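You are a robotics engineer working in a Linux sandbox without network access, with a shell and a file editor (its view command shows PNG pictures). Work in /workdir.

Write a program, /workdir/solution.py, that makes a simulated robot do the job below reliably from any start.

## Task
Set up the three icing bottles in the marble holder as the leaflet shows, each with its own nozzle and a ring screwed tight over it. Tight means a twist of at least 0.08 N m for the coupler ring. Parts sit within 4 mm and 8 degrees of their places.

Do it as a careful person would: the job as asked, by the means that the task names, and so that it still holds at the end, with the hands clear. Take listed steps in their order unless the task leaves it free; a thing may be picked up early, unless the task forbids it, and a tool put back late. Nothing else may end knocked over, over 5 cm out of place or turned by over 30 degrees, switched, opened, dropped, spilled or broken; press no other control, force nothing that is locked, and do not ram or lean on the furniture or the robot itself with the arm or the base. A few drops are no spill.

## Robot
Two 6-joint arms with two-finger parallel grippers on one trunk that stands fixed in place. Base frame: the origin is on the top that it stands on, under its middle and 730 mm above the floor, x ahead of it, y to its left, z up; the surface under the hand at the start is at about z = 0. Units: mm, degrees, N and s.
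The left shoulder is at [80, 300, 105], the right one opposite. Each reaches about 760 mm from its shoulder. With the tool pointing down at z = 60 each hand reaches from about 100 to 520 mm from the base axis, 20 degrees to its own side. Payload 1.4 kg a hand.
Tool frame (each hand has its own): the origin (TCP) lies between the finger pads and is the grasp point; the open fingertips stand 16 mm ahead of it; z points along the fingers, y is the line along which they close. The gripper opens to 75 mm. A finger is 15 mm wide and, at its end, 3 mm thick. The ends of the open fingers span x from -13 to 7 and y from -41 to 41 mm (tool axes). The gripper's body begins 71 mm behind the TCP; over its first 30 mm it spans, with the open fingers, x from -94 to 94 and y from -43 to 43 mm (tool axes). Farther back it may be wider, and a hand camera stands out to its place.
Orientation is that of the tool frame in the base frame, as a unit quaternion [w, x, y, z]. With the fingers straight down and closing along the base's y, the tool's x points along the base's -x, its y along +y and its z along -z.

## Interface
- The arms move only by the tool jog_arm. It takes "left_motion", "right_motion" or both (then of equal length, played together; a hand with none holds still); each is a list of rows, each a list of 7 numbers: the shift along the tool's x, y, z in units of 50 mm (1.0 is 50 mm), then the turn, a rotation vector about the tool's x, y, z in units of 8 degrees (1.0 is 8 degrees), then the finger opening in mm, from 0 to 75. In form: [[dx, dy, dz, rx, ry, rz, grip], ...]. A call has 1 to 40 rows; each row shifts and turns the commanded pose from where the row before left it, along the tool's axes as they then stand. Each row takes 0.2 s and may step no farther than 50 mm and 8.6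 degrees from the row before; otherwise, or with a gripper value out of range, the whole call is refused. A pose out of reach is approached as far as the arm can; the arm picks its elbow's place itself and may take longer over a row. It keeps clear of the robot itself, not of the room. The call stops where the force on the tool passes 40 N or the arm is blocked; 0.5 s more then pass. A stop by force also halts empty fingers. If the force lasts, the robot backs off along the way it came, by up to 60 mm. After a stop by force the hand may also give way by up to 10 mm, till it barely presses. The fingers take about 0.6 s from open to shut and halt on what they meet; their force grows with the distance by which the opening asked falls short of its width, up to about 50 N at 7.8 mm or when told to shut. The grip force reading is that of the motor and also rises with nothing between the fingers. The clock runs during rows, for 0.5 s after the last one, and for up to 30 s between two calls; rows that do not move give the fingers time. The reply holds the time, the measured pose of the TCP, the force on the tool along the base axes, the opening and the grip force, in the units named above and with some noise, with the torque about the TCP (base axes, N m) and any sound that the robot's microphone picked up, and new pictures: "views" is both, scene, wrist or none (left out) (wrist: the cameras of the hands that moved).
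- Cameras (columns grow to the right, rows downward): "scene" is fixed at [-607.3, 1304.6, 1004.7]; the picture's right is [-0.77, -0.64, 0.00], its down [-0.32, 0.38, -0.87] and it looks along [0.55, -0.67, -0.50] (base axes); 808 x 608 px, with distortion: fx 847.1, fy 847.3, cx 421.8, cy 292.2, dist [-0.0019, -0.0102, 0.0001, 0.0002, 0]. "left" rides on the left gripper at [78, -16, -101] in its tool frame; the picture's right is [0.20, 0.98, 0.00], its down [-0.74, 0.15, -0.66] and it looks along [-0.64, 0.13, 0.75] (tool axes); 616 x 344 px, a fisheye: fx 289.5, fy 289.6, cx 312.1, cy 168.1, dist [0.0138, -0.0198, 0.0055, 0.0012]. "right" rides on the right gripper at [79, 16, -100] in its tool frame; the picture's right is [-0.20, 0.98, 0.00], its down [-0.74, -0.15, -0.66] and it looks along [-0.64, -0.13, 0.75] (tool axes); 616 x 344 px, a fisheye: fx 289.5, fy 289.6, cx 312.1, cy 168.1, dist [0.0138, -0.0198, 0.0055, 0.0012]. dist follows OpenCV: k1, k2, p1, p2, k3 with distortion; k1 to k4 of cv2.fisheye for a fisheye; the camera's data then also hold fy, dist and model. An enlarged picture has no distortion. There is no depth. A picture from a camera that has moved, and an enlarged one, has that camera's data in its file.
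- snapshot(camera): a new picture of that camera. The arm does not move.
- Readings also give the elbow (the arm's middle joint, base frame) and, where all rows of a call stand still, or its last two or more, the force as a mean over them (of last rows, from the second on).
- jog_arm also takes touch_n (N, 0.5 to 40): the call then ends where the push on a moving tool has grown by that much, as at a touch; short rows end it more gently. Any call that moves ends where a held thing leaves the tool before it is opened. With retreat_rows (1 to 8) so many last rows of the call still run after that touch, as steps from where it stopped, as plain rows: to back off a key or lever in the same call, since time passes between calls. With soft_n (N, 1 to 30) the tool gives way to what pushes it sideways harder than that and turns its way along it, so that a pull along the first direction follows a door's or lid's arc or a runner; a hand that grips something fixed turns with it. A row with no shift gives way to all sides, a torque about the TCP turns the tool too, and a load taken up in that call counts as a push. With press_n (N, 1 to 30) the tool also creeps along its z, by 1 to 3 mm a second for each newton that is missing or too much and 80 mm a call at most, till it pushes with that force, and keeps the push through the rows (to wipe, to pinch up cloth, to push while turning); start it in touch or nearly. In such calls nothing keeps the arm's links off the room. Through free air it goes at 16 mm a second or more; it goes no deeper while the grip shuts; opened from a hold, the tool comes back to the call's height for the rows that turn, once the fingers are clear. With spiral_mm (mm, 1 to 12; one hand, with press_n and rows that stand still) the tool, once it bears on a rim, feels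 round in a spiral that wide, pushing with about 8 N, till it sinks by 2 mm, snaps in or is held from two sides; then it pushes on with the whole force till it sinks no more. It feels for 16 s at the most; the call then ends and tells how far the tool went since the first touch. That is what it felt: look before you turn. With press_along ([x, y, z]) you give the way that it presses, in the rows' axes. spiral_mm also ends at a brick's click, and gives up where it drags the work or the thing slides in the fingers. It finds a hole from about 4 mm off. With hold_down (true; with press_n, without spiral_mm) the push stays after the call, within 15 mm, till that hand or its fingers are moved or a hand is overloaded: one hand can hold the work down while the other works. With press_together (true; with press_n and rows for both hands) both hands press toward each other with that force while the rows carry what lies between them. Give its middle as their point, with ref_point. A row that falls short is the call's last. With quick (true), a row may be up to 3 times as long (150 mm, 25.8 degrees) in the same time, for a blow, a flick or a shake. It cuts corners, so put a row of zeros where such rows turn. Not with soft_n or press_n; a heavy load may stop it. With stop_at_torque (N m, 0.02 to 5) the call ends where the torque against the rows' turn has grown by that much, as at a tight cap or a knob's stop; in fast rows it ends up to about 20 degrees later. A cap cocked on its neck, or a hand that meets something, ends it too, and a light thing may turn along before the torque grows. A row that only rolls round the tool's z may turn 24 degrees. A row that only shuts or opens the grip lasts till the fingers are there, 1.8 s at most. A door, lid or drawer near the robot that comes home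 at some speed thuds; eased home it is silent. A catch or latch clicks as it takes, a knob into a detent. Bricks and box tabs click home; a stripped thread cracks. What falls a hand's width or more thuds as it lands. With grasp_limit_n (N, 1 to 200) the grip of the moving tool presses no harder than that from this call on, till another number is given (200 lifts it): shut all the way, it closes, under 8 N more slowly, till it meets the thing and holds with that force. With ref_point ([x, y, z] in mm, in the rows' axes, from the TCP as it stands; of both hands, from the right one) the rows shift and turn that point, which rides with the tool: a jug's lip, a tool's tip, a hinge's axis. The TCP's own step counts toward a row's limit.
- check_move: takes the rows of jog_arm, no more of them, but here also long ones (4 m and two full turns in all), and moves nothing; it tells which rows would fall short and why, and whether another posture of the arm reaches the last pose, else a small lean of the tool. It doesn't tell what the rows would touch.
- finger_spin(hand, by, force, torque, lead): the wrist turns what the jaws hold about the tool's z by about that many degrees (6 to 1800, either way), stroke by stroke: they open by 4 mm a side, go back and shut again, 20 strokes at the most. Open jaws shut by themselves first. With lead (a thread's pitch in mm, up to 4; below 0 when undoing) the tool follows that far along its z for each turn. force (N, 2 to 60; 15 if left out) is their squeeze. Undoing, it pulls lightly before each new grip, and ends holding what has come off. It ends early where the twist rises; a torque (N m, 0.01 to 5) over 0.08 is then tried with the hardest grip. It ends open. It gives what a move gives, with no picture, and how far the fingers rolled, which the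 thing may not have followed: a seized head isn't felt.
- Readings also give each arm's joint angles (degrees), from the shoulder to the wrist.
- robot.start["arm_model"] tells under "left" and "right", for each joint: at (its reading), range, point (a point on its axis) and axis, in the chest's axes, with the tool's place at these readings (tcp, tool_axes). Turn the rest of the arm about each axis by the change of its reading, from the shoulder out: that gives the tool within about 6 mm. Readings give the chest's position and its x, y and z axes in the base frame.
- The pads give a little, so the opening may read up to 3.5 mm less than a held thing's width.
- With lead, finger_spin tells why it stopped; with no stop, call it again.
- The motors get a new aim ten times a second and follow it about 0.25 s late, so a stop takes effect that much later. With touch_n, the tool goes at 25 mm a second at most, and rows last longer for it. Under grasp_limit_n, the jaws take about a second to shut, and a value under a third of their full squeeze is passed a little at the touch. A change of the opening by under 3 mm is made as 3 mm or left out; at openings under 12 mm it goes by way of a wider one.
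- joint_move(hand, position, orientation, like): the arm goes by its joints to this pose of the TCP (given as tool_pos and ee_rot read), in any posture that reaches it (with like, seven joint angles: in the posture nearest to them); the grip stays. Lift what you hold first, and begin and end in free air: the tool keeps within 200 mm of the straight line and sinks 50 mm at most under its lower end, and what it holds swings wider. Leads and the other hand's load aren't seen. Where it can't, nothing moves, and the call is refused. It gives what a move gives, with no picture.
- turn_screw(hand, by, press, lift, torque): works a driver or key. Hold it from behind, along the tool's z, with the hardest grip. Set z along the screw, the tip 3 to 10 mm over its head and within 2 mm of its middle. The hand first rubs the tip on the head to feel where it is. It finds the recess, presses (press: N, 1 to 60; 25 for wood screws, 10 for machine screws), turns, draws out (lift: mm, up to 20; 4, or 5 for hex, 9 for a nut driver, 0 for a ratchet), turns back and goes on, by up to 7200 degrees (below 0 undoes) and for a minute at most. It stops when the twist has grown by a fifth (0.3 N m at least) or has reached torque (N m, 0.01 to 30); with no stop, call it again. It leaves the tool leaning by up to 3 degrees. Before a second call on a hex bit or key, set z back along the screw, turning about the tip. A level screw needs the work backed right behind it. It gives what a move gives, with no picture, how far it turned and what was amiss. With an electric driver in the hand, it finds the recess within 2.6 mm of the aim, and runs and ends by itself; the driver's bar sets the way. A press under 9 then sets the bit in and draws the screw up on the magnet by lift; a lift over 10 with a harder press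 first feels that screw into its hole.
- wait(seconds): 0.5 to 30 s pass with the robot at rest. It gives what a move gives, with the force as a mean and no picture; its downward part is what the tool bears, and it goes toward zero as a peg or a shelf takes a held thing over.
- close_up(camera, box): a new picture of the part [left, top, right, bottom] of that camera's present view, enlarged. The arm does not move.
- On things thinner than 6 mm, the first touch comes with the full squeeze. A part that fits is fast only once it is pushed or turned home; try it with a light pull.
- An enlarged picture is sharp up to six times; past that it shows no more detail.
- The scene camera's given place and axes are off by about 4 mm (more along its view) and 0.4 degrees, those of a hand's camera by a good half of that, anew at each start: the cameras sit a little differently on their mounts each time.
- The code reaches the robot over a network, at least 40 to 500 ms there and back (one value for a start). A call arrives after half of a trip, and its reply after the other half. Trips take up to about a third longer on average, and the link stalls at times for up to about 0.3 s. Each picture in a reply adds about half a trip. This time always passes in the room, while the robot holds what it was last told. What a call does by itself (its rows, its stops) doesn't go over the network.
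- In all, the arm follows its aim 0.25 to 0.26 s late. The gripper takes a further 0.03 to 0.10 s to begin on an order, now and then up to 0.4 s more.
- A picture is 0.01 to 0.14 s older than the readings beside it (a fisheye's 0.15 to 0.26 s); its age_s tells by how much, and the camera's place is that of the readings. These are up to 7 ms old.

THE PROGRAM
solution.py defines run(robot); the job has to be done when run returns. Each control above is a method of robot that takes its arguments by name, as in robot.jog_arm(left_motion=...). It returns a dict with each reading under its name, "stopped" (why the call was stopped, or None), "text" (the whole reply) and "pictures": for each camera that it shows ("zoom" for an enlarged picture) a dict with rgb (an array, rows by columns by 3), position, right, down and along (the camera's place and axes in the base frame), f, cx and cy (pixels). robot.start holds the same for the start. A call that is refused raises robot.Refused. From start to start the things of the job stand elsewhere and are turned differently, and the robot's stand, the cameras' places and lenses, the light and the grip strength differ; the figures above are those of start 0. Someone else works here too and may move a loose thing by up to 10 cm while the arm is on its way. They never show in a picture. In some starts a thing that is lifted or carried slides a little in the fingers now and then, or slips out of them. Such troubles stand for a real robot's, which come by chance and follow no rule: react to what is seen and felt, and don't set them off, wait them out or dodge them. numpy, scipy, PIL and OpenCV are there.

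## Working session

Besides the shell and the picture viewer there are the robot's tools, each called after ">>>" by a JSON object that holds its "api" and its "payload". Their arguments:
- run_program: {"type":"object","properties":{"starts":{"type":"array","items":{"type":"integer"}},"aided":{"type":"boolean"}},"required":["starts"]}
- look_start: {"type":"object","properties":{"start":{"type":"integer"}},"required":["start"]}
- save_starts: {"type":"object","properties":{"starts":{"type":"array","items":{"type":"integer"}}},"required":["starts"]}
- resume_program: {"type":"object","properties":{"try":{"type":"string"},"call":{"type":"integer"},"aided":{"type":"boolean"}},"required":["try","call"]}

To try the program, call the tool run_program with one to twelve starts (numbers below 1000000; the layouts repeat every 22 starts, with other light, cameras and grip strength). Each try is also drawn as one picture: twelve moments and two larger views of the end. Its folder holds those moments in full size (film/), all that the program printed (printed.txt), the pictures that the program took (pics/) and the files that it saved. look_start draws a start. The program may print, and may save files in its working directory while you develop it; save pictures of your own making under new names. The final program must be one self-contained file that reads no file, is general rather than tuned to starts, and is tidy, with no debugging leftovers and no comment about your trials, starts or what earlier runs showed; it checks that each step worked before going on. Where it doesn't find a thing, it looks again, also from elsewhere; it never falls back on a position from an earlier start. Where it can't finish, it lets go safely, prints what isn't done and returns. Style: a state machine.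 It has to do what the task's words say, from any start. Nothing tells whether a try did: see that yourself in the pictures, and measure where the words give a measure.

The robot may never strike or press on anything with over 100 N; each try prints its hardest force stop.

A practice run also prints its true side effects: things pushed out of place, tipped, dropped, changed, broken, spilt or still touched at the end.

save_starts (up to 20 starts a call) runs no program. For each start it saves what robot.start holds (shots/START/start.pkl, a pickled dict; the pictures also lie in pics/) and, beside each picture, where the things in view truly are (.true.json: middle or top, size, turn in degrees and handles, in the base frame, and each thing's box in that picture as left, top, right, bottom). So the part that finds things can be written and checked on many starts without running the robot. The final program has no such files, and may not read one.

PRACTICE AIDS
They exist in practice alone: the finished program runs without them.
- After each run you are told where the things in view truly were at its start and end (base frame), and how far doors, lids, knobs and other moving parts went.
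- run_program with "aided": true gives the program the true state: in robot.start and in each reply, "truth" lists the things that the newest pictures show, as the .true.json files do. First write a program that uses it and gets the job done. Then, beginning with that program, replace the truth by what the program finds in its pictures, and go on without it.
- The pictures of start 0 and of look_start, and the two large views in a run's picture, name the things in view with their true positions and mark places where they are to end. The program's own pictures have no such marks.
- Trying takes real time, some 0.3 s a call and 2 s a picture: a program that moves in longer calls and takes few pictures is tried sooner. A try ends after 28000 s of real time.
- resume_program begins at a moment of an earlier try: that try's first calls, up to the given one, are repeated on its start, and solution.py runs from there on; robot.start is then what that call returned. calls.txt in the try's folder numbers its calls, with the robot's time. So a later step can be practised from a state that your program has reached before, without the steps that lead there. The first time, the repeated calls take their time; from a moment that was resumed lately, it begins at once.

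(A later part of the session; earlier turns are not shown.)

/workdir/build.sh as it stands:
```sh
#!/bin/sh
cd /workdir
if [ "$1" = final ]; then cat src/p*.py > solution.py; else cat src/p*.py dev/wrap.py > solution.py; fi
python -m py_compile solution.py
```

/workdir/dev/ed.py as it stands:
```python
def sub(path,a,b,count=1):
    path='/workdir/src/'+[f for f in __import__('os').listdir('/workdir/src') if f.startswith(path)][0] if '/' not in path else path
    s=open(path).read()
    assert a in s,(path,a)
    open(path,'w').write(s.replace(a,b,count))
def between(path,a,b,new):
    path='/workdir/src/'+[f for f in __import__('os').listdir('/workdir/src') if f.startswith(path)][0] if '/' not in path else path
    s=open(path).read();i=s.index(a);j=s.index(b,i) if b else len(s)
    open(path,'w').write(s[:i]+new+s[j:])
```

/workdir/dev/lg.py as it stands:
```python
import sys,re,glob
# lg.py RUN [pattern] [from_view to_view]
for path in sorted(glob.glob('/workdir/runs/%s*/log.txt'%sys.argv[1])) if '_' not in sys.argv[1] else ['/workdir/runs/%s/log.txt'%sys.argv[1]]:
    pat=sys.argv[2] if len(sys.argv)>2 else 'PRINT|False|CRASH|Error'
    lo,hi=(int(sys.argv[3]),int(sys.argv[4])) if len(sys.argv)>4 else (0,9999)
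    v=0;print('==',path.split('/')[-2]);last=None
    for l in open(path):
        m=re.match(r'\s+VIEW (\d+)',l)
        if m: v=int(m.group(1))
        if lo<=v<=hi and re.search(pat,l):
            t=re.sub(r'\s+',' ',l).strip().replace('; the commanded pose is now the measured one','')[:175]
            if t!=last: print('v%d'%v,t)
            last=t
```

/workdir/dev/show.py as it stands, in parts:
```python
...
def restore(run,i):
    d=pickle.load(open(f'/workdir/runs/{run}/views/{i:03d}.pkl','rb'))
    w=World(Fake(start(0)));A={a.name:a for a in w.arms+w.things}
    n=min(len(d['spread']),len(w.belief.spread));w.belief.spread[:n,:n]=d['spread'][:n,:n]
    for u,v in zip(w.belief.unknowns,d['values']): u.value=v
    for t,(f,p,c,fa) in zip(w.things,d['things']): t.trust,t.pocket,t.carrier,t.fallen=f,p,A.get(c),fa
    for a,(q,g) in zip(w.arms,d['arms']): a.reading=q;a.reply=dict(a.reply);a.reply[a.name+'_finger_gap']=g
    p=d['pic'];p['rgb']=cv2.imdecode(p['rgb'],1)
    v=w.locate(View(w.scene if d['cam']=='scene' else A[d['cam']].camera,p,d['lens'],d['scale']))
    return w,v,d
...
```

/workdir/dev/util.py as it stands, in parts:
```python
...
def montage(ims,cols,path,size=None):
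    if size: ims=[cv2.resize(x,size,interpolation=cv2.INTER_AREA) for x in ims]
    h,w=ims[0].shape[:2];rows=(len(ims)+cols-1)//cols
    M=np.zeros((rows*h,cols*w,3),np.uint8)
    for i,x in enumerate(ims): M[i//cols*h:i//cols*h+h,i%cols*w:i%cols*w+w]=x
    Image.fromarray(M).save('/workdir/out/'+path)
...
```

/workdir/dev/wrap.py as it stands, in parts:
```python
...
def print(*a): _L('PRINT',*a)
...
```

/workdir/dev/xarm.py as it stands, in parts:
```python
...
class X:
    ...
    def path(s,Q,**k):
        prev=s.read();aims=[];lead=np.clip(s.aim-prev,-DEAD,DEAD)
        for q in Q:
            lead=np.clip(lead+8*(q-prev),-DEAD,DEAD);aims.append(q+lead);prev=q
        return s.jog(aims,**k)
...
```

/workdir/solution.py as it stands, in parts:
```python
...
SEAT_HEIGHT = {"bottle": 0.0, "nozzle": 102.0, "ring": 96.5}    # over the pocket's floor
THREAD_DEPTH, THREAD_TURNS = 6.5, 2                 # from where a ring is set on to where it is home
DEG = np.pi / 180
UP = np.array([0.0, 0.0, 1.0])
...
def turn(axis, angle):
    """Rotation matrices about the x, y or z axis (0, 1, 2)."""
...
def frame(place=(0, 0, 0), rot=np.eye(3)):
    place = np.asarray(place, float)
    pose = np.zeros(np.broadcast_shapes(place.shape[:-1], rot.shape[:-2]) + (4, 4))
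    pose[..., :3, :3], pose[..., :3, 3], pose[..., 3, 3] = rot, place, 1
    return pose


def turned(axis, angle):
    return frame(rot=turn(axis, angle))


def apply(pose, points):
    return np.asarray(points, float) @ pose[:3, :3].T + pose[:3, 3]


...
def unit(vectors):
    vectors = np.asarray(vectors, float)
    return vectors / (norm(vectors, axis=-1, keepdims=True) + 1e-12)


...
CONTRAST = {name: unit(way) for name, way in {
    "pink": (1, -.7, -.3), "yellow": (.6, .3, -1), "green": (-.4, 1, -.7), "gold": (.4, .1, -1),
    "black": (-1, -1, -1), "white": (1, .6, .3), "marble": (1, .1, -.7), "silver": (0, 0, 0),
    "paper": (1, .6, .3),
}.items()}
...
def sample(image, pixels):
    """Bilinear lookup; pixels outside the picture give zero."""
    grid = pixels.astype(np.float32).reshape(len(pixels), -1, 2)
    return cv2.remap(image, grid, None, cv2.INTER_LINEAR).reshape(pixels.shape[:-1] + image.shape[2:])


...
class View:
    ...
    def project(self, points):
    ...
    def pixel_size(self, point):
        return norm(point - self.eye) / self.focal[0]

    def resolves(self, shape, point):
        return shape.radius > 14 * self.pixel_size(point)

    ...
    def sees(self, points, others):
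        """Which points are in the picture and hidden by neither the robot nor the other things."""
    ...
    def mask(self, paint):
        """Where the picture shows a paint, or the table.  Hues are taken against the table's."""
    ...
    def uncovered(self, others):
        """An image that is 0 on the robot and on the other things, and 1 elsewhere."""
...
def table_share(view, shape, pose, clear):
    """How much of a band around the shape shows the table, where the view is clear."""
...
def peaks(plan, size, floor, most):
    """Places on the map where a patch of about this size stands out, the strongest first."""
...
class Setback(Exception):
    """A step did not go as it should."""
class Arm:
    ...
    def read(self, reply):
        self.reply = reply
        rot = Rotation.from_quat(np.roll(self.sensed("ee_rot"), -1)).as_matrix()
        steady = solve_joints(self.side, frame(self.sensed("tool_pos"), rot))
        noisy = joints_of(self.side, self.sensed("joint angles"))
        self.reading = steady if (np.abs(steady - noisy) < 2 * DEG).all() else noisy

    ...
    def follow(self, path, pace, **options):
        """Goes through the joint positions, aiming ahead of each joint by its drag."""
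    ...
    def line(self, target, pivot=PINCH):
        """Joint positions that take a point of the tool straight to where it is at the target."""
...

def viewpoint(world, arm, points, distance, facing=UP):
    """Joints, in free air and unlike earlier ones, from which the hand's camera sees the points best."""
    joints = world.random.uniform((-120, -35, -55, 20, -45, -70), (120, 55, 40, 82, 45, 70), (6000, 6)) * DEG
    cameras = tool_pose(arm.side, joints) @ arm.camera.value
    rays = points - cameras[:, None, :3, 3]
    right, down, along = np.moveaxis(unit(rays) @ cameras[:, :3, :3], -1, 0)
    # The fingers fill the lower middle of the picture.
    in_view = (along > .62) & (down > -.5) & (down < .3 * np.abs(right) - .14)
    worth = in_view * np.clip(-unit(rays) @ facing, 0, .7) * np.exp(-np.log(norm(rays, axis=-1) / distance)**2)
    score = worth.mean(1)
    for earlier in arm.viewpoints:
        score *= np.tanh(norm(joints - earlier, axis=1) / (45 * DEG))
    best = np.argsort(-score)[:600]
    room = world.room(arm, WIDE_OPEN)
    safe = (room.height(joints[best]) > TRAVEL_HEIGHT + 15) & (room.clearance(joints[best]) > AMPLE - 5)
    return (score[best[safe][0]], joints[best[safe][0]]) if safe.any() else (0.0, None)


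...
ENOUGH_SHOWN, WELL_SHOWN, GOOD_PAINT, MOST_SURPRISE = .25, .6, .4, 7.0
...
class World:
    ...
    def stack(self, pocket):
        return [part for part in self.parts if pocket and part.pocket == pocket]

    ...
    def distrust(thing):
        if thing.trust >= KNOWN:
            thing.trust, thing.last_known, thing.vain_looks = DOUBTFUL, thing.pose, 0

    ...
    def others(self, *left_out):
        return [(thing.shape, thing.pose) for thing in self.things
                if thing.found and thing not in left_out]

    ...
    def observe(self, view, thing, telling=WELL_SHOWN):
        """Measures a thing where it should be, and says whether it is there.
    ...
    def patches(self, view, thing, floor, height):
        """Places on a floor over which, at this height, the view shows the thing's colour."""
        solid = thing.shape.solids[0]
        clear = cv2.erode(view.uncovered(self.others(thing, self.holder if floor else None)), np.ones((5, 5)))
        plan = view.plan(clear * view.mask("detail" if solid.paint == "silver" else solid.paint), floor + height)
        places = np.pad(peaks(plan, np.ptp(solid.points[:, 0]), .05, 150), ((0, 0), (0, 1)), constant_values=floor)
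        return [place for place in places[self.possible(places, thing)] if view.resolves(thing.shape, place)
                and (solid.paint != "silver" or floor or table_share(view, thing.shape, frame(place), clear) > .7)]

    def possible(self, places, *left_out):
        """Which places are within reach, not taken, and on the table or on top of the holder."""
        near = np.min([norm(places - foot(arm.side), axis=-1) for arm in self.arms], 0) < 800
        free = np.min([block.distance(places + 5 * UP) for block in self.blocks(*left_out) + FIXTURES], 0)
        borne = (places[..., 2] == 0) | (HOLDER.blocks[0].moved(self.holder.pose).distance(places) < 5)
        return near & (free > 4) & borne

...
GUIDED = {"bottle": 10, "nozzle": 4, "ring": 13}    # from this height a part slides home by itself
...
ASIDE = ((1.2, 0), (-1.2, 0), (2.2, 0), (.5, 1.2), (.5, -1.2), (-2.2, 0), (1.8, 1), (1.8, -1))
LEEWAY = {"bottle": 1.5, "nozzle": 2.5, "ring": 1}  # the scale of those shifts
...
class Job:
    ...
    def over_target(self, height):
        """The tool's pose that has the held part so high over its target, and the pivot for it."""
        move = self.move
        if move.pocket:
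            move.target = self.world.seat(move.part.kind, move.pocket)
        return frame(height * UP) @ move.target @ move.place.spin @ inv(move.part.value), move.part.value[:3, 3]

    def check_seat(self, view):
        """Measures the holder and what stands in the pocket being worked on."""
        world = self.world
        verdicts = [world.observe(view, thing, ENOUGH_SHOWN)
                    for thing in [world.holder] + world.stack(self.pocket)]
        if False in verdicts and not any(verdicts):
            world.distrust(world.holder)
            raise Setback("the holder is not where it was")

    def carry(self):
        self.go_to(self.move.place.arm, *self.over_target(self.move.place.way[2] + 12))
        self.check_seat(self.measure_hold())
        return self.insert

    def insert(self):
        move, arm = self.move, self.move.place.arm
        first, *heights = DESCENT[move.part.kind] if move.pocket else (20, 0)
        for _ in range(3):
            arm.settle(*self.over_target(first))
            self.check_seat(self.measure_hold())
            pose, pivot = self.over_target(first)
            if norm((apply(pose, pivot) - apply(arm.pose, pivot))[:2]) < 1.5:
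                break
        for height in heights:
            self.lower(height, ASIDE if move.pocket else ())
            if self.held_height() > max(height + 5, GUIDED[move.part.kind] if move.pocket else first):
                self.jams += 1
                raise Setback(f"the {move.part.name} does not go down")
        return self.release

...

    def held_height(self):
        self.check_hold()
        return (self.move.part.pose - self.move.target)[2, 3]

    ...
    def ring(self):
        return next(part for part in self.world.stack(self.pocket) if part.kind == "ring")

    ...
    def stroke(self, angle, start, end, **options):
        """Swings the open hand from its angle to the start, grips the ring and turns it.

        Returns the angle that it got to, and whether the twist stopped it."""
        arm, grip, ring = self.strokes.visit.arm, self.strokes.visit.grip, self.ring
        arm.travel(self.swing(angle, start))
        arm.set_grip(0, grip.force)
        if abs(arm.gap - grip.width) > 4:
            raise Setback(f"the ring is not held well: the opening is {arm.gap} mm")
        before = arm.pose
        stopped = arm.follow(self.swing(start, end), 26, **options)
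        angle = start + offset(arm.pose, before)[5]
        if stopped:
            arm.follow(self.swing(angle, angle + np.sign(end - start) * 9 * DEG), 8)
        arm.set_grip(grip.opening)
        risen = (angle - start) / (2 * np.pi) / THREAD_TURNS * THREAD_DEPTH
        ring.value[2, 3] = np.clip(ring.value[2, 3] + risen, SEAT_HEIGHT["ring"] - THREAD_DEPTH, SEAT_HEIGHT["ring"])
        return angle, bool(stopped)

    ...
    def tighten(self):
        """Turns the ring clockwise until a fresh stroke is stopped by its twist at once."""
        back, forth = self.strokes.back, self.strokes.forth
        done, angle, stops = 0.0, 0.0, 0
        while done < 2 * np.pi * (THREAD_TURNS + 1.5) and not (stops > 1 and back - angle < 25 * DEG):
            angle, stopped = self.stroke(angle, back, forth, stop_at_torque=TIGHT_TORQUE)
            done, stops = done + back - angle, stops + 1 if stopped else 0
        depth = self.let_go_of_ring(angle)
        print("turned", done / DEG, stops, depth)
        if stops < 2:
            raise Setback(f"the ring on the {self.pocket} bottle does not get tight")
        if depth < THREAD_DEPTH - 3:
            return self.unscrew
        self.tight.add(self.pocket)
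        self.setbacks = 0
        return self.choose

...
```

```bash
cd /workdir/dev && export OMP_NUM_THREADS=1 && python lg.py 020_start19 'STATE|PRINT|#|black' 114 115 | cut -c1-170;  python lg.py 020_start19 'STATE|PRINT|#|black' 128 129 | cut -c1-170; python lg.py 020_start19 'STATE|PRINT|#|black' 133 142 | cut -c1-170; python - <<'EOF'
import pickle
for i in (70,71,72,94,95,114,128,141):
    d=pickle.load(open(f'/workdir/runs/020_start19/views/{i:03d}.pkl','rb'))
    print(i,[t for t in d['truth'] if 'black' in t['name']])
print([t for t in d['truth'] if 'yellow' in t['name']])
EOF
```

```text
== 020_start19
v114 OBS black nozzle H True m0.74 s0.72 p1.00 z0.2 d137 [15.4 -5.5 3.1] y0 lean 0/7
v114 #351 775s l 6rows [505.0, 102.8, 123.3] F [-0.8, 0.0, 2.2] Tz -0.01 gap 23.2
v114 #352 780s l 18rows [506.3, 102.3, 123.4] F [0.3, -0.2, 1.6] Tz -0.06 gap 23.2
v114 #353 784s l 18rows [504.9, 105.1, 116.1] F [0.2, 0.7, 0.9] Tz 0.02 gap 23.2
v114 #354 788s l 16rows [505.1, 104.0, 116.1] F [1.6, 0.8, 0.2] Tz 0.0 gap 23.2
v114 #355 791s l 14rows [504.0, 103.5, 116.6] F [0.3, -0.3, 0.2] Tz 0.0 gap 23.2
v114 #356 794s l 14rows [505.2, 103.3, 116.2] F [-0.3, 0.6, 0.5] Tz -0.02 gap 23.2
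v114 #357 798s l 16rows [503.8, 104.9, 116.5] F [-0.2, -0.5, 0.4] Tz 0.05 gap 23.2
v114 #358 802s l 16rows [505.1, 103.9, 116.3] F [0.4, 0.3, 0.2] Tz -0.04 gap 23.2
v114 #359 806s l 16rows [505.7, 103.9, 116.1] F [0.2, -0.3, 0.6] Tz -0.02 gap 23.2
v114 PRINT Setback in insert: the black nozzle does not go down
v114 STATE recover call 359 cpu 94
v114 #360 807s l 3rows [505.7, 103.9, 116.1] F [0.7, -1.1, -0.5] Tz 0.04 gap 23.2
v114 #361 809s l 7rows [506.6, 103.6, 163.9] F [-0.8, 0.3, -1.1] Tz 0.01 gap 23.2
v114 #362 810s l 1rows [506.6, 103.6, 163.7] F [-1.6, 0.7, 0.2] Tz -0.03 gap 23.2
v115 #363 813s r 3rows [223.9, -398.1, 297.0] F [0.2, 0.3, -0.4] Tz -0.02 gap 47.5
v115 STATE search call 363 cpu 96
v115 STATE choose call 363 cpu 96
v115 STATE replan call 363 cpu 96
v115 STATE carry call 363 cpu 96 black nozzle left tilt 93 w23 cost 3.5 -> yellow [518.3 93.1 111.5]
v115 #364 815s l 9rows [502.5, 102.2, 149.3] F [0.6, 0.2, 1.0] Tz -0.03 gap 23.2
v115 #365 816s l 1rows [502.5, 102.2, 149.3] F [0.6, -0.2, 0.5] Tz 0.03 gap 23.2
== 020_start19
v128 OBS black nozzle H True m0.74 s0.74 p1.00 z0.2 d136 [15.6 -6.8 3. ] y0 lean 0/7
v128 #394 880s l 6rows [506.4, 101.6, 123.8] F [0.1, -0.6, 2.3] Tz -0.07 gap 23.2
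v128 #395 884s l 18rows [507.2, 103.8, 115.9] F [0.9, 0.0, 0.6] Tz -0.01 gap 23.2
v128 #396 887s l 13rows [506.0, 103.7, 116.1] F [0.7, -0.8, 1.7] Tz -0.02 gap 23.2
v128 #397 891s l 16rows [507.5, 105.0, 115.7] F [-0.7, 0.5, -0.3] Tz 0.04 gap 23.2
v128 #398 894s l 13rows [507.0, 105.0, 115.9] F [1.0, 0.0, 1.4] Tz -0.01 gap 23.2
v128 #399 898s l 13rows [506.7, 104.8, 116.1] F [0.2, -0.2, 1.1] Tz 0.0 gap 23.2
v128 #400 901s l 16rows [506.1, 105.4, 116.0] F [-0.5, -0.4, 1.5] Tz 0.0 gap 23.2
v128 #401 905s l 16rows [506.6, 103.5, 115.9] F [0.3, 0.4, -0.2] Tz -0.02 gap 23.2
v128 #402 909s l 16rows [507.4, 104.0, 115.5] F [0.8, -0.6, 0.8] Tz -0.01 gap 23.2
v128 PRINT Setback in insert: the black nozzle does not go down
v128 STATE recover call 402 cpu 107
v128 #403 910s l 3rows [507.3, 104.0, 115.5] F [-0.1, 0.0, 0.1] Tz -0.01 gap 23.2
v128 #404 912s l 7rows [508.8, 104.7, 162.4] F [0.2, 0.3, 0.4] Tz 0.03 gap 23.2
v128 #405 913s l 1rows [508.8, 104.7, 162.5] F [-0.6, 0.1, 0.4] Tz 0.03 gap 23.2
v129 #406 916s r 3rows [223.9, -398.1, 297.0] F [-0.2, -0.4, -0.4] Tz -0.01 gap 47.5
v129 STATE search call 406 cpu 109
v129 STATE choose call 406 cpu 109
v129 STATE replan call 406 cpu 109
v129 STATE carry call 406 cpu 110 black nozzle left tilt 92 w23 cost 3.2 -> yellow [519.6 92.8 111.4]
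v129 #407 920s l 9rows [504.6, 104.8, 148.4] F [0.0, -0.3, -0.1] Tz 0.0 gap 23.2
v129 #408 921s l 1rows [504.6, 104.8, 148.3] F [0.7, -0.1, 0.0] Tz 0.01 gap 23.2
== 020_start19
v133 STATE choose call 416 cpu 114
v133 STATE replan call 416 cpu 114
v133 STATE carry call 416 cpu 115 black nozzle left tilt 94 w23 cost 14.5 -> None [109.8 78.8 14. ]
v133 #417 944s l 23rows [120.1, 84.3, 67.4] F [0.2, -0.4, 0.1] Tz 0.01 gap 23.2
v133 #418 945s l 1rows [120.3, 84.4, 67.3] F [0.6, -1.5, -0.2] Tz 0.05 gap 23.2
v134 OBS black nozzle H True m0.77 s0.89 p1.00 z0.2 d135 [ 7.4 -1. 0.1] y0 lean 102/107
v134 STATE insert call 418 cpu 116
v134 #419 947s l 4rows [118.0, 83.6, 46.6] F [-0.1, 1.2, -0.2] Tz -0.01 gap 23.2
v134 #420 948s l 3rows [118.3, 85.3, 45.5] F [0.0, 0.7, -0.6] Tz 0.0 gap 23.2
v134 #421 949s l 3rows [119.2, 84.6, 45.5] F [-0.6, 0.0, 0.0] Tz -0.01 gap 23.2
v134 #422 950s l 1rows [119.5, 84.6, 45.4] F [0.1, 0.2, -0.5] Tz -0.02 gap 23.2
v135 OBS black nozzle H True m0.78 s0.89 p1.00 z0.2 d135 [ 8.4 -1.6 0.1] y0 lean 102/107
v135 #423 952s l 6rows [119.5, 81.8, 25.5] F [0.2, -0.4, 2.0] Tz 0.0 gap 23.2
v135 STATE release call 423 cpu 116
v135 #424 954s l 4rows [119.7, 81.9, 25.4] F [0.4, -0.8, -0.3] Tz -0.05 gap 41.2
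v135 #425 955s l 5rows [120.3, 81.6, 55.3] F [-0.1, -0.1, -0.3] Tz 0.0 gap 41.2
v135 STATE search call 425 cpu 116
v135 #426 960s l 19rows [218.0, 391.5, 291.6] F [-0.1, -0.2, -0.6] Tz 0.03 gap 41.2
v135 #427 965s r 21rows [156.0, 3.3, 203.1] F [0.2, 0.9, -0.8] Tz 0.02 gap 47.5
v135 #428 966s r 1rows [156.0, 3.3, 203.1] F [-0.8, -0.6, -0.4] Tz -0.02 gap 47.5
v136 OBS black nozzle T True m0.98 s1.00 p1.00 z1.2 d285 [ 8.2 2.4 -0.3] y0 lean 102/103
v136 STATE choose call 428 cpu 117
v136 STATE approach call 428 cpu 117 black nozzle left tilt 90 w25 cost 5.8 -> yellow [518.5 92.7 111.3]
v136 #429 971s r 21rows [224.7, -396.7, 302.8] F [-0.3, 1.2, 1.5] Tz -0.02 gap 47.5
v136 #430 975s l 16rows [122.2, 85.9, 147.9] F [-0.5, -0.3, 1.6] Tz -0.03 gap 41.2
v136 #431 976s l 4rows [122.0, 86.1, 148.0] F [0.6, -0.6, 0.4] Tz 0.01 gap 44.2
v136 #432 977s l 1rows [122.0, 86.1, 148.0] F [0.0, 0.1, 0.1] Tz 0.0 gap 44.2
v137 OBS black nozzle T True m0.95 s1.00 p1.00 z2.7 d252 [ 5.3 0.9 -0.3] y0 lean 102/103
v137 #433 980s l 9rows [117.5, 83.6, 74.7] F [-0.1, -0.4, -0.3] Tz 0.03 gap 44.2
v137 #434 980s l 1rows [117.5, 83.4, 74.7] F [0.2, 1.0, 0.1] Tz 0.01 gap 44.2
v138 OBS black nozzle T True m0.91 s1.00 p1.00 z2.5 d181 [ 5.1 0.7 -0.2] y0 lean 102/103
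v138 #435 982s l 6rows [117.1, 82.4, 38.1] F [-0.2, 0.2, -0.5] Tz 0.01 gap 44.2
v138 #436 984s l 4rows [119.2, 84.6, 24.0] F [0.9, -0.2, 0.2] Tz 0.02 gap 44.2
v138 #437 985s l 3rows [117.9, 84.4, 23.7] F [-0.9, 0.6, -0.9] Tz 0.03 gap 44.2
v138 #438 986s l 3rows [118.1, 82.8, 25.0] F [0.5, -0.5, -0.8] Tz -0.03 gap 44.2
v138 STATE grasp call 438 cpu 118
v138 #439 989s l 4rows [118.1, 82.8, 25.0] F [0.9, -0.8, -0.3] Tz 0.0 gap 23.2
v138 #440 991s l 6rows [117.3, 83.5, 63.9] F [0.2, -0.3, -0.3] Tz -0.02 gap 23.2
v138 #441 992s l 1rows [117.3, 83.5, 63.9] F [0.4, 0.8, 0.1] Tz 0.01 gap 23.2
v139 OBS black nozzle H True m0.87 s0.87 p1.00 z1.2 d134 [ 6. -0.5 0.8] y0 lean 99/103
v139 STATE carry call 441 cpu 118 black nozzle left tilt 90 w25 cost 5.8 -> yellow [518.5 92.7 111.3]
v139 #442 997s l 24rows [503.9, 104.8, 152.7] F [1.1, -0.4, -0.3] Tz 0.0 gap 23.2
v139 #443 998s l 1rows [504.0, 104.9, 152.7] F [0.6, 0.4, -0.2] Tz -0.02 gap 23.2
v140 OBS black nozzle H True m0.88 s0.87 p1.00 z1.3 d135 [12.6 -6.8 0.1] y0 lean 1/6
v140 STATE insert call 443 cpu 118
v140 #444 1000s l 4rows [504.4, 103.9, 131.4] F [0.2, 0.3, 0.7] Tz 0.03 gap 23.2
v140 #445 1001s l 3rows [503.9, 103.0, 130.5] F [0.8, 0.0, 0.1] Tz 0.0 gap 23.2
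v140 #446 1002s l 3rows [503.6, 103.5, 129.4] F [-1.2, -0.3, 0.2] Tz -0.02 gap 23.2
v140 #447 1003s l 3rows [503.8, 103.6, 129.6] F [-0.3, -0.7, -0.2] Tz 0.03 gap 23.2
v140 #448 1004s l 3rows [506.5, 103.0, 133.1] F [-0.7, 0.2, -0.2] Tz -0.01 gap 23.2
v140 #449 1005s l 1rows [506.5, 102.9, 133.1] F [-0.1, 0.5, -1.0] Tz -0.01 gap 23.2
v141 OBS black nozzle H True m0.86 s0.79 p1.00 z1.3 d135 [12.2 -6.4 0.7] y0 lean 0/6
v141 #450 1007s l 6rows [508.8, 102.0, 120.9] F [0.9, -0.3, -0.1] Tz 0.0 gap 23.2
v141 #451 1011s l 14rows [508.1, 101.9, 122.2] F [0.6, -1.0, -1.1] Tz 0.04 gap 23.2
v141 #452 1014s l 15rows [507.1, 103.1, 115.7] F [-0.2, -0.2, -0.1] Tz 0.04 gap 23.2
v141 #453 1018s l 14rows [507.4, 102.3, 115.6] F [0.7, 0.2, 0.7] Tz -0.03 gap 23.2
v141 #454 1020s l 11rows [507.6, 103.2, 115.9] F [0.0, 0.0, -0.4] Tz -0.04 gap 23.2
v141 #455 1023s l 11rows [507.3, 102.8, 115.9] F [0.0, 0.3, -0.7] Tz 0.03 gap 23.2
v141 #456 1027s l 14rows [507.0, 102.0, 116.3] F [-0.4, -0.6, -0.7] Tz 0.0 gap 23.2
v141 #457 1030s l 14rows [507.5, 102.5, 116.7] F [1.0, -0.6, -0.3] Tz 0.0 gap 23.2
v141 #458 1034s l 14rows [507.5, 102.5, 115.1] F [0.3, -0.5, 0.0] Tz 0.04 gap 23.2
v141 STATE release call 458 cpu 119
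v141 #459 1035s l 4rows [506.9, 102.1, 114.1] F [0.6, 0.4, 0.2] Tz -0.01 gap 43.2
v141 #460 1037s l 5rows [506.9, 101.6, 138.0] F [-0.6, -0.5, 0.1] Tz -0.05 gap 43.2
v141 STATE verify call 460 cpu 119
v141 #461 1037s l 1rows [506.7, 101.1, 137.9] F [-0.6, -0.2, -0.2] Tz -0.02 gap 43.2
v142 OBS black nozzle H True m0.85 s0.60 p1.00 z0.4 d123 [ 8.8 -4.7 -0.8] y0 lean 0/0
v142 STATE choose call 461 cpu 119
v142 STATE approach call 461 cpu 119 silver nozzle left tilt 20 w25 cost 0.3 -> pink [454. 29.5 111.5]
v142 #462 1042s l 17rows [275.2, -74.4, 140.4] F [0.6, -1.1, 0.9] Tz -0.01 gap 43.2
v142 #463 1044s l 4rows [275.1, -74.3, 140.4] F [0.1, -0.9, 0.1] Tz -0.01 gap 48.1
v142 #464 1044s l 1rows [275.2, -74.3, 140.4] F [1.3, -1.0, 1.2] Tz 0.0 gap 48.1
70 [{'name': 'black round nozzle', 'centre': [225.0, 16.0, 10.0], 'size': [26.0, 26.0, 42.0], 'yaw': 141.0, 'tilt': 102, 'foot_top_z': [-12.0, 32.0]}]
71 [{'name': 'black round nozzle', 'centre': [227.0, 17.0, 44.0], 'size': [26.0, 26.0, 42.0], 'yaw': 142.0, 'tilt': 102, 'foot_top_z': [21.0, 66.0]}]
72 [{'name': 'black round nozzle', 'centre': [506.0, 105.0, 159.0], 'size': [26.0, 26.0, 42.0], 'yaw': 11.0, 'tilt': 6, 'foot_top_z': [136.0, 182.0]}]
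94 [{'name': 'black round nozzle', 'centre': [334.0, 161.0, 48.0], 'size': [26.0, 26.0, 42.0], 'yaw': -115.0, 'tilt': 103, 'foot_top_z': [28.0, 68.0]}]
95 [{'name': 'black round nozzle', 'centre': [505.0, 100.0, 164.0], 'size': [26.0, 26.0, 42.0], 'yaw': -136.0, 'tilt': 10, 'foot_top_z': [140.0, 187.0]}]
114 [{'name': 'black round nozzle', 'centre': [503.0, 99.0, 149.0], 'size': [26.0, 26.0, 42.0], 'yaw': -136.0, 'tilt': 7, 'foot_top_z': [126.0, 171.0]}]
128 [{'name': 'black round nozzle', 'centre': [504.0, 100.0, 149.0], 'size': [26.0, 26.0, 42.0], 'yaw': -134.0, 'tilt': 7, 'foot_top_z': [126.0, 172.0]}]
141 [{'name': 'black round nozzle', 'centre': [508.0, 99.0, 152.0], 'size': [26.0, 26.0, 42.0], 'yaw': -132.0, 'tilt': 6, 'foot_top_z': [129.0, 174.0]}]
[{'name': 'yellow icing bottle', 'centre': [510.0, 97.0, 66.0], 'size': [42.0, 42.0, 112.0], 'yaw': 45.0, 'tilt': 0, 'foot_top_z': [10.0, 122.0]}]
```

```bash
cd /workdir/dev && export OMP_NUM_THREADS=1 && python - <<'EOF'
from ed import *
between('p9','    def check_seat(self, view):','    def carry(self):','''    def check_seat(self, view):
        """Measures the holder and all that is set up in it."""
        world = self.world
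        verdicts = [world.observe(view, thing, ENOUGH_SHOWN) for thing in world.things
                    if thing is world.holder or thing.pocket]
        if False in verdicts and not any(verdicts):
            world.distrust(world.holder)
            raise Setback("the holder is not where it was")

''')
between('p9','        for height in heights:','    def held_height(self):','''        guided = GUIDED[move.part.kind] if move.pocket else first
        for height in heights:
            if self.lower(height, ASIDE if move.pocket else ()) > max(height + 5, guided):
                self.jams += 1
                raise Setback(f"the {move.part.name} does not go down")
        return self.release

    def lower(self, height, retries):
        """Lowers the held part; where it catches on a rim, lifts it and tries a little aside.

        Returns the height that it got to.  Having dropped past a rim counts in its favour."""
        arm = self.move.place.arm

        def joints(level, shift=0 * UP):
            pose, pivot = self.over_target(level)
            return arm.line(frame(shift) @ pose, pivot)[-1]

        arm.follow(arm.line(*self.over_target(height - 1.5)), 6)
        rim = reached = self.held_height()
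        for along, across in retries:
            if reached < height + 2.5:
                break
            above, closing = self.held_height() + 4, arm.pose[:3, 1]
            shift = (along * np.cross(UP, closing) + across * closing) * LEEWAY[self.move.part.kind]
            arm.follow([joints(above), joints(above, shift), joints(height - 2, shift),
                        joints(height - 2, -shift), joints(height - 2)], 3)
            reached = self.held_height()
            if reached < rim - 5:
                reached -= 3
        return reached

''')
sub('p9','''        print("turned", done / DEG, stops, depth)\n''','')
EOF
cd .. && ./build.sh final && awk 'length>100' solution.py | wc -l; awk 'length>110' solution.py | wc -l; python -m pyflakes solution.py; python -m pycodestyle --max-line-length=110 solution.py | head; awk 'length>110 {print FILENAME": "FNR": "$0}' src/*.py
```

```text
61
8
src/p2_shapes.py: 160:                 samples = np.broadcast_arrays(points, along, way * outward, normals, normals, CONTRAST["white"])
src/p7_planning.py: 266:     worth = in_view * np.clip(-unit(rays) @ facing, 0, .7) * np.exp(-np.log(norm(rays, axis=-1) / distance)**2)
src/p8_world.py: 109:         rests = [turned(2, angle * DEG) @ upright for angle in (0, 30, 60)[:3 if part.kind == "bottle" else 1]]
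src/p8_world.py: 231:         plan = view.plan(clear * view.mask("detail" if solid.paint == "silver" else solid.paint), floor + height)
src/p8_world.py: 232:         places = np.pad(peaks(plan, np.ptp(solid.points[:, 0]), .05, 150), ((0, 0), (0, 1)), constant_values=floor)
src/p8_world.py: 234:                 and (solid.paint != "silver" or floor or table_share(view, thing.shape, frame(place), clear) > .7)]
src/p9_job.py: 226:         return frame(height * UP) @ move.target @ move.place.spin @ inv(move.part.value), move.part.value[:3, 3]
src/p9_job.py: 360:         ring.value[2, 3] = np.clip(ring.value[2, 3] + risen, SEAT_HEIGHT["ring"] - THREAD_DEPTH, SEAT_HEIGHT["ring"])
python3.13: No module named pyflakes
python3.13: No module named pycodestyle
```

```bash
cd /workdir/dev && export OMP_NUM_THREADS=1 && python - <<'EOF'
from ed import *
sub('p2','''                samples = np.broadcast_arrays(points, along, way * outward, normals, normals, CONTRAST["white"])
                groups.append(np.stack(samples, 2)[lit & border])''','''                samples = (points, along, way * outward, normals, normals, CONTRAST["white"])
                groups.append(np.stack(np.broadcast_arrays(*samples), 2)[lit & border])''')
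sub('p7','''    worth = in_view * np.clip(-unit(rays) @ facing, 0, .7) * np.exp(-np.log(norm(rays, axis=-1) / distance)**2)
    score = worth.mean(1)''','''    steep = np.clip(-unit(rays)[..., 2], 0, .7)
    score = (in_view * steep * np.exp(-np.log(norm(rays, axis=-1) / distance)**2)).mean(1)''')
sub('p7','def viewpoint(world, arm, points, distance, facing=UP):','def viewpoint(world, arm, points, distance):')
sub('p8','''        rests = [turned(2, angle * DEG) @ upright for angle in (0, 30, 60)[:3 if part.kind == "bottle" else 1]]
''','''        headings = (0, 30, 60) if part.kind == "bottle" else (0,)
        rests = [turned(2, angle * DEG) @ upright for angle in headings]
''')
between('p8','        solid = thing.shape.solids[0]\n        clear = cv2.erode','    def possible(','''        solid = thing.shape.solids[0]
        faint = solid.paint == "silver"
        clear = view.uncovered(self.others(thing, self.holder if floor else None))
        clear = cv2.erode(clear, np.ones((5, 5)))
        plan = view.plan(clear * view.mask("detail" if faint else solid.paint), floor + height)
        places = peaks(plan, np.ptp(solid.points[:, 0]), .05, 150)
        places = np.c_[places, np.full(len(places), floor)]
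        return [place for place in places[self.possible(places, thing)]
                if view.resolves(thing.shape, place)
                and (floor or not faint or table_share(view, thing.shape, frame(place), clear) > .7)]

''')
sub('p9','''        return frame(height * UP) @ move.target @ move.place.spin @ inv(move.part.value), move.part.value[:3, 3]''','''        hold = move.part.value
        return frame(height * UP) @ move.target @ move.place.spin @ inv(hold), hold[:3, 3]''')
sub('p9','''        ring.value[2, 3] = np.clip(ring.value[2, 3] + risen, SEAT_HEIGHT["ring"] - THREAD_DEPTH, SEAT_HEIGHT["ring"])''','''        loose = SEAT_HEIGHT["ring"]
        ring.value[2, 3] = np.clip(ring.value[2, 3] + risen, loose - THREAD_DEPTH, loose)''')
EOF
cd .. && ./build.sh final && python - <<'EOF'
import ast,re,collections
s=open('/workdir/solution.py').read();t=ast.parse(s)
words=collections.Counter(re.findall(r'[A-Za-z_]\w*',s))
for n in ast.walk(t):
    if isinstance(n,(ast.FunctionDef,ast.ClassDef)) and words[n.name]<2: print('unused def',n.name)
    if isinstance(n,ast.alias) and words[(n.asname or n.name)]<2: print('unused import',n.name)
    if isinstance(n,ast.FunctionDef):
        st={x.id for x in ast.walk(n) if isinstance(x,ast.Name) and isinstance(x.ctx,ast.Store)}|{a.arg for a in n.args.args}
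        ld={x.id for x in ast.walk(n) if isinstance(x,ast.Name) and isinstance(x.ctx,ast.Load)}
        if st-ld-{'_','self'}: print(n.name,st-ld-{'_','self'})
ld={x.id for x in ast.walk(t) if isinstance(x,ast.Name) and isinstance(x.ctx,ast.Load)}
for n in t.body:
    if isinstance(n,ast.Assign):
        for x in ast.walk(n.targets[0]):
            if isinstance(x,ast.Name) and x.id not in ld: print('unused const',x.id)
sa={x.attr for x in ast.walk(t) if isinstance(x,ast.Attribute) and isinstance(x.ctx,ast.Store)};la={x.attr for x in ast.walk(t) if isinstance(x,ast.Attribute) and isinstance(x.ctx,ast.Load)}
print(sa-la)
EOF
cd dev && cat > s7.py <<'EOF'
from show import *
import os
ims=[];seen=set()
board=frame((0,-96.5,2),turn(0,58*DEG))
X,Y=np.meshgrid(np.linspace(-210,210,420),np.linspace(303,0,303));P=np.dstack([X,Y,0*X])
for run in sorted(os.listdir('/workdir/runs'))[::-1]:
    k=int(run.split('start')[1])%22
    if k in seen or not os.path.isdir(f'/workdir/runs/{run}/views') or run[:3] not in('018','019','020','017','015','014'): continue
    n=len(os.listdir(f'/workdir/runs/{run}/views'));best=(0,None)
    for i in range(2,n+1,2):
        try: w,v,d=restore(run,i)
        except Exception as e: break
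        if not w.leaflet.found: continue
        pts=apply(w.leaflet.pose@board,P[160::20,::30].reshape(-1,3))
        nrm=(w.leaflet.pose@board)[:3,2]
        s=(v.sees(pts,w.others(w.leaflet))*np.clip(unit(v.eye-pts)@nrm,0,1)).mean()**2/max(v.pixel_size(pts.mean(0)),.8)
        if s>best[0]: best=(s,sample(v.rgb,v.project(apply(w.leaflet.pose@board,P))))
    if best[1] is not None:
        im=best[1].clip(0,255).astype(np.uint8)[150:].copy();cv2.putText(im,str(k),(4,16),0,.55,(255,0,0),2);ims.append(im);seen.add(k)
montage(ims,3,'a.png');print(seen)
EOF
rm -f ../out/a.png; timeout 500 python s7.py
```

```text
set()
{0, 1, 2, 3, 4, 5, 6, 7, 8, 9, 10, 11, 12, 13, 14, 15, 16, 17, 18, 19, 20, 21}
```

View /workdir/out/a.png

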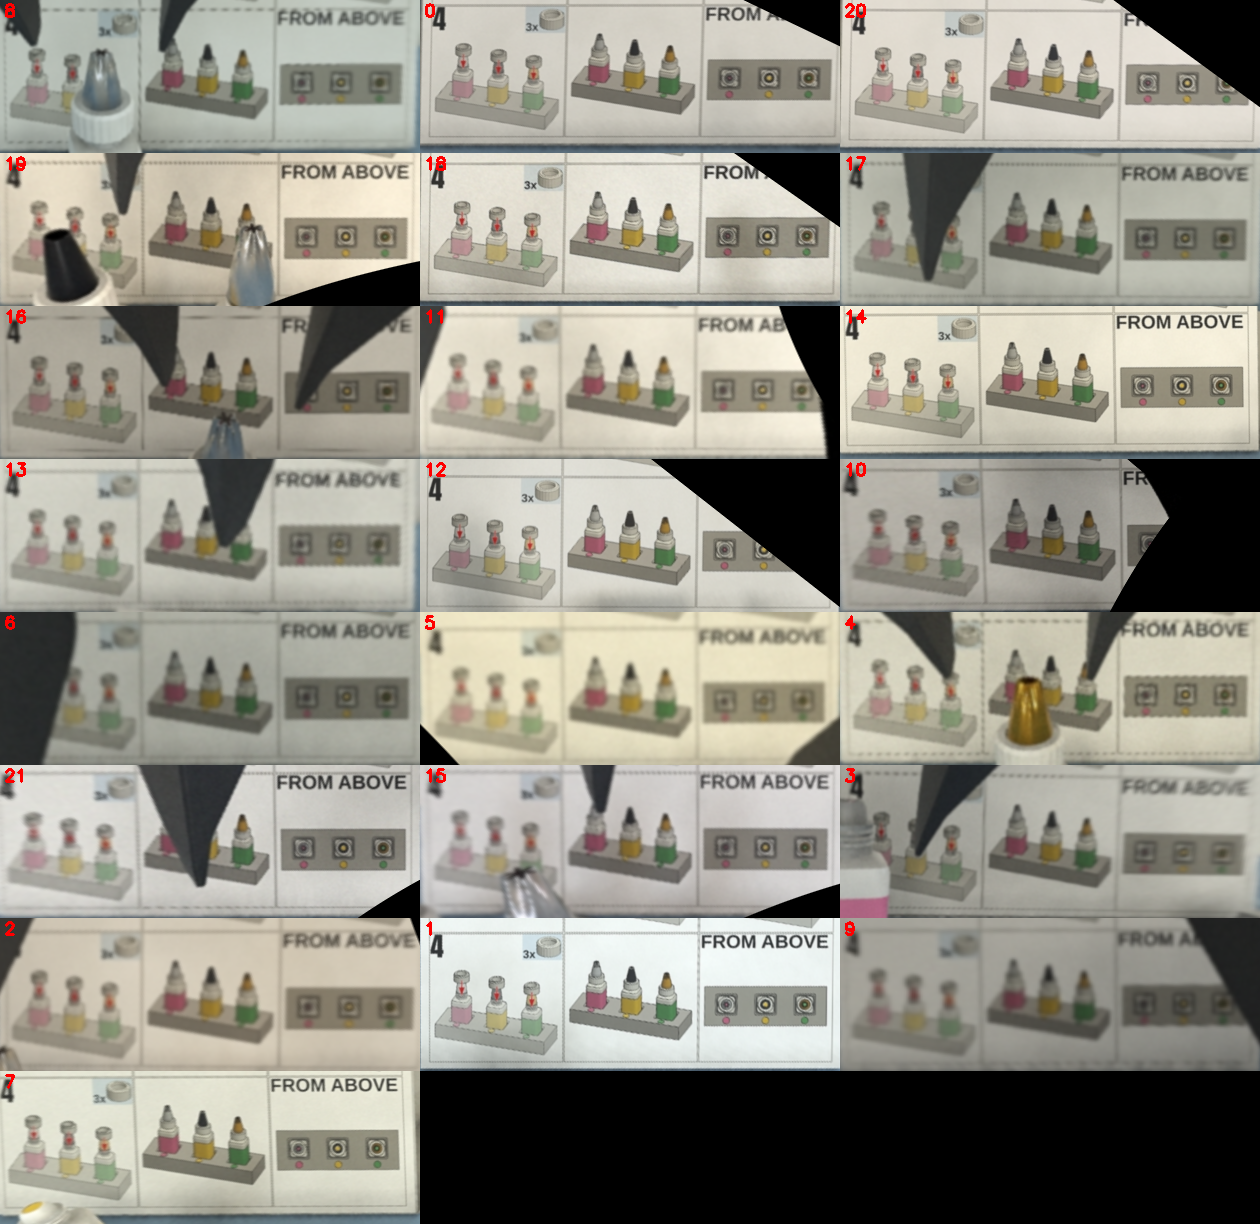

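```bash
cd /workdir && ./build.sh && df -h /workdir | tail -1
```

```text
/dev/vda        252G  4.6G   77G   6% /
```

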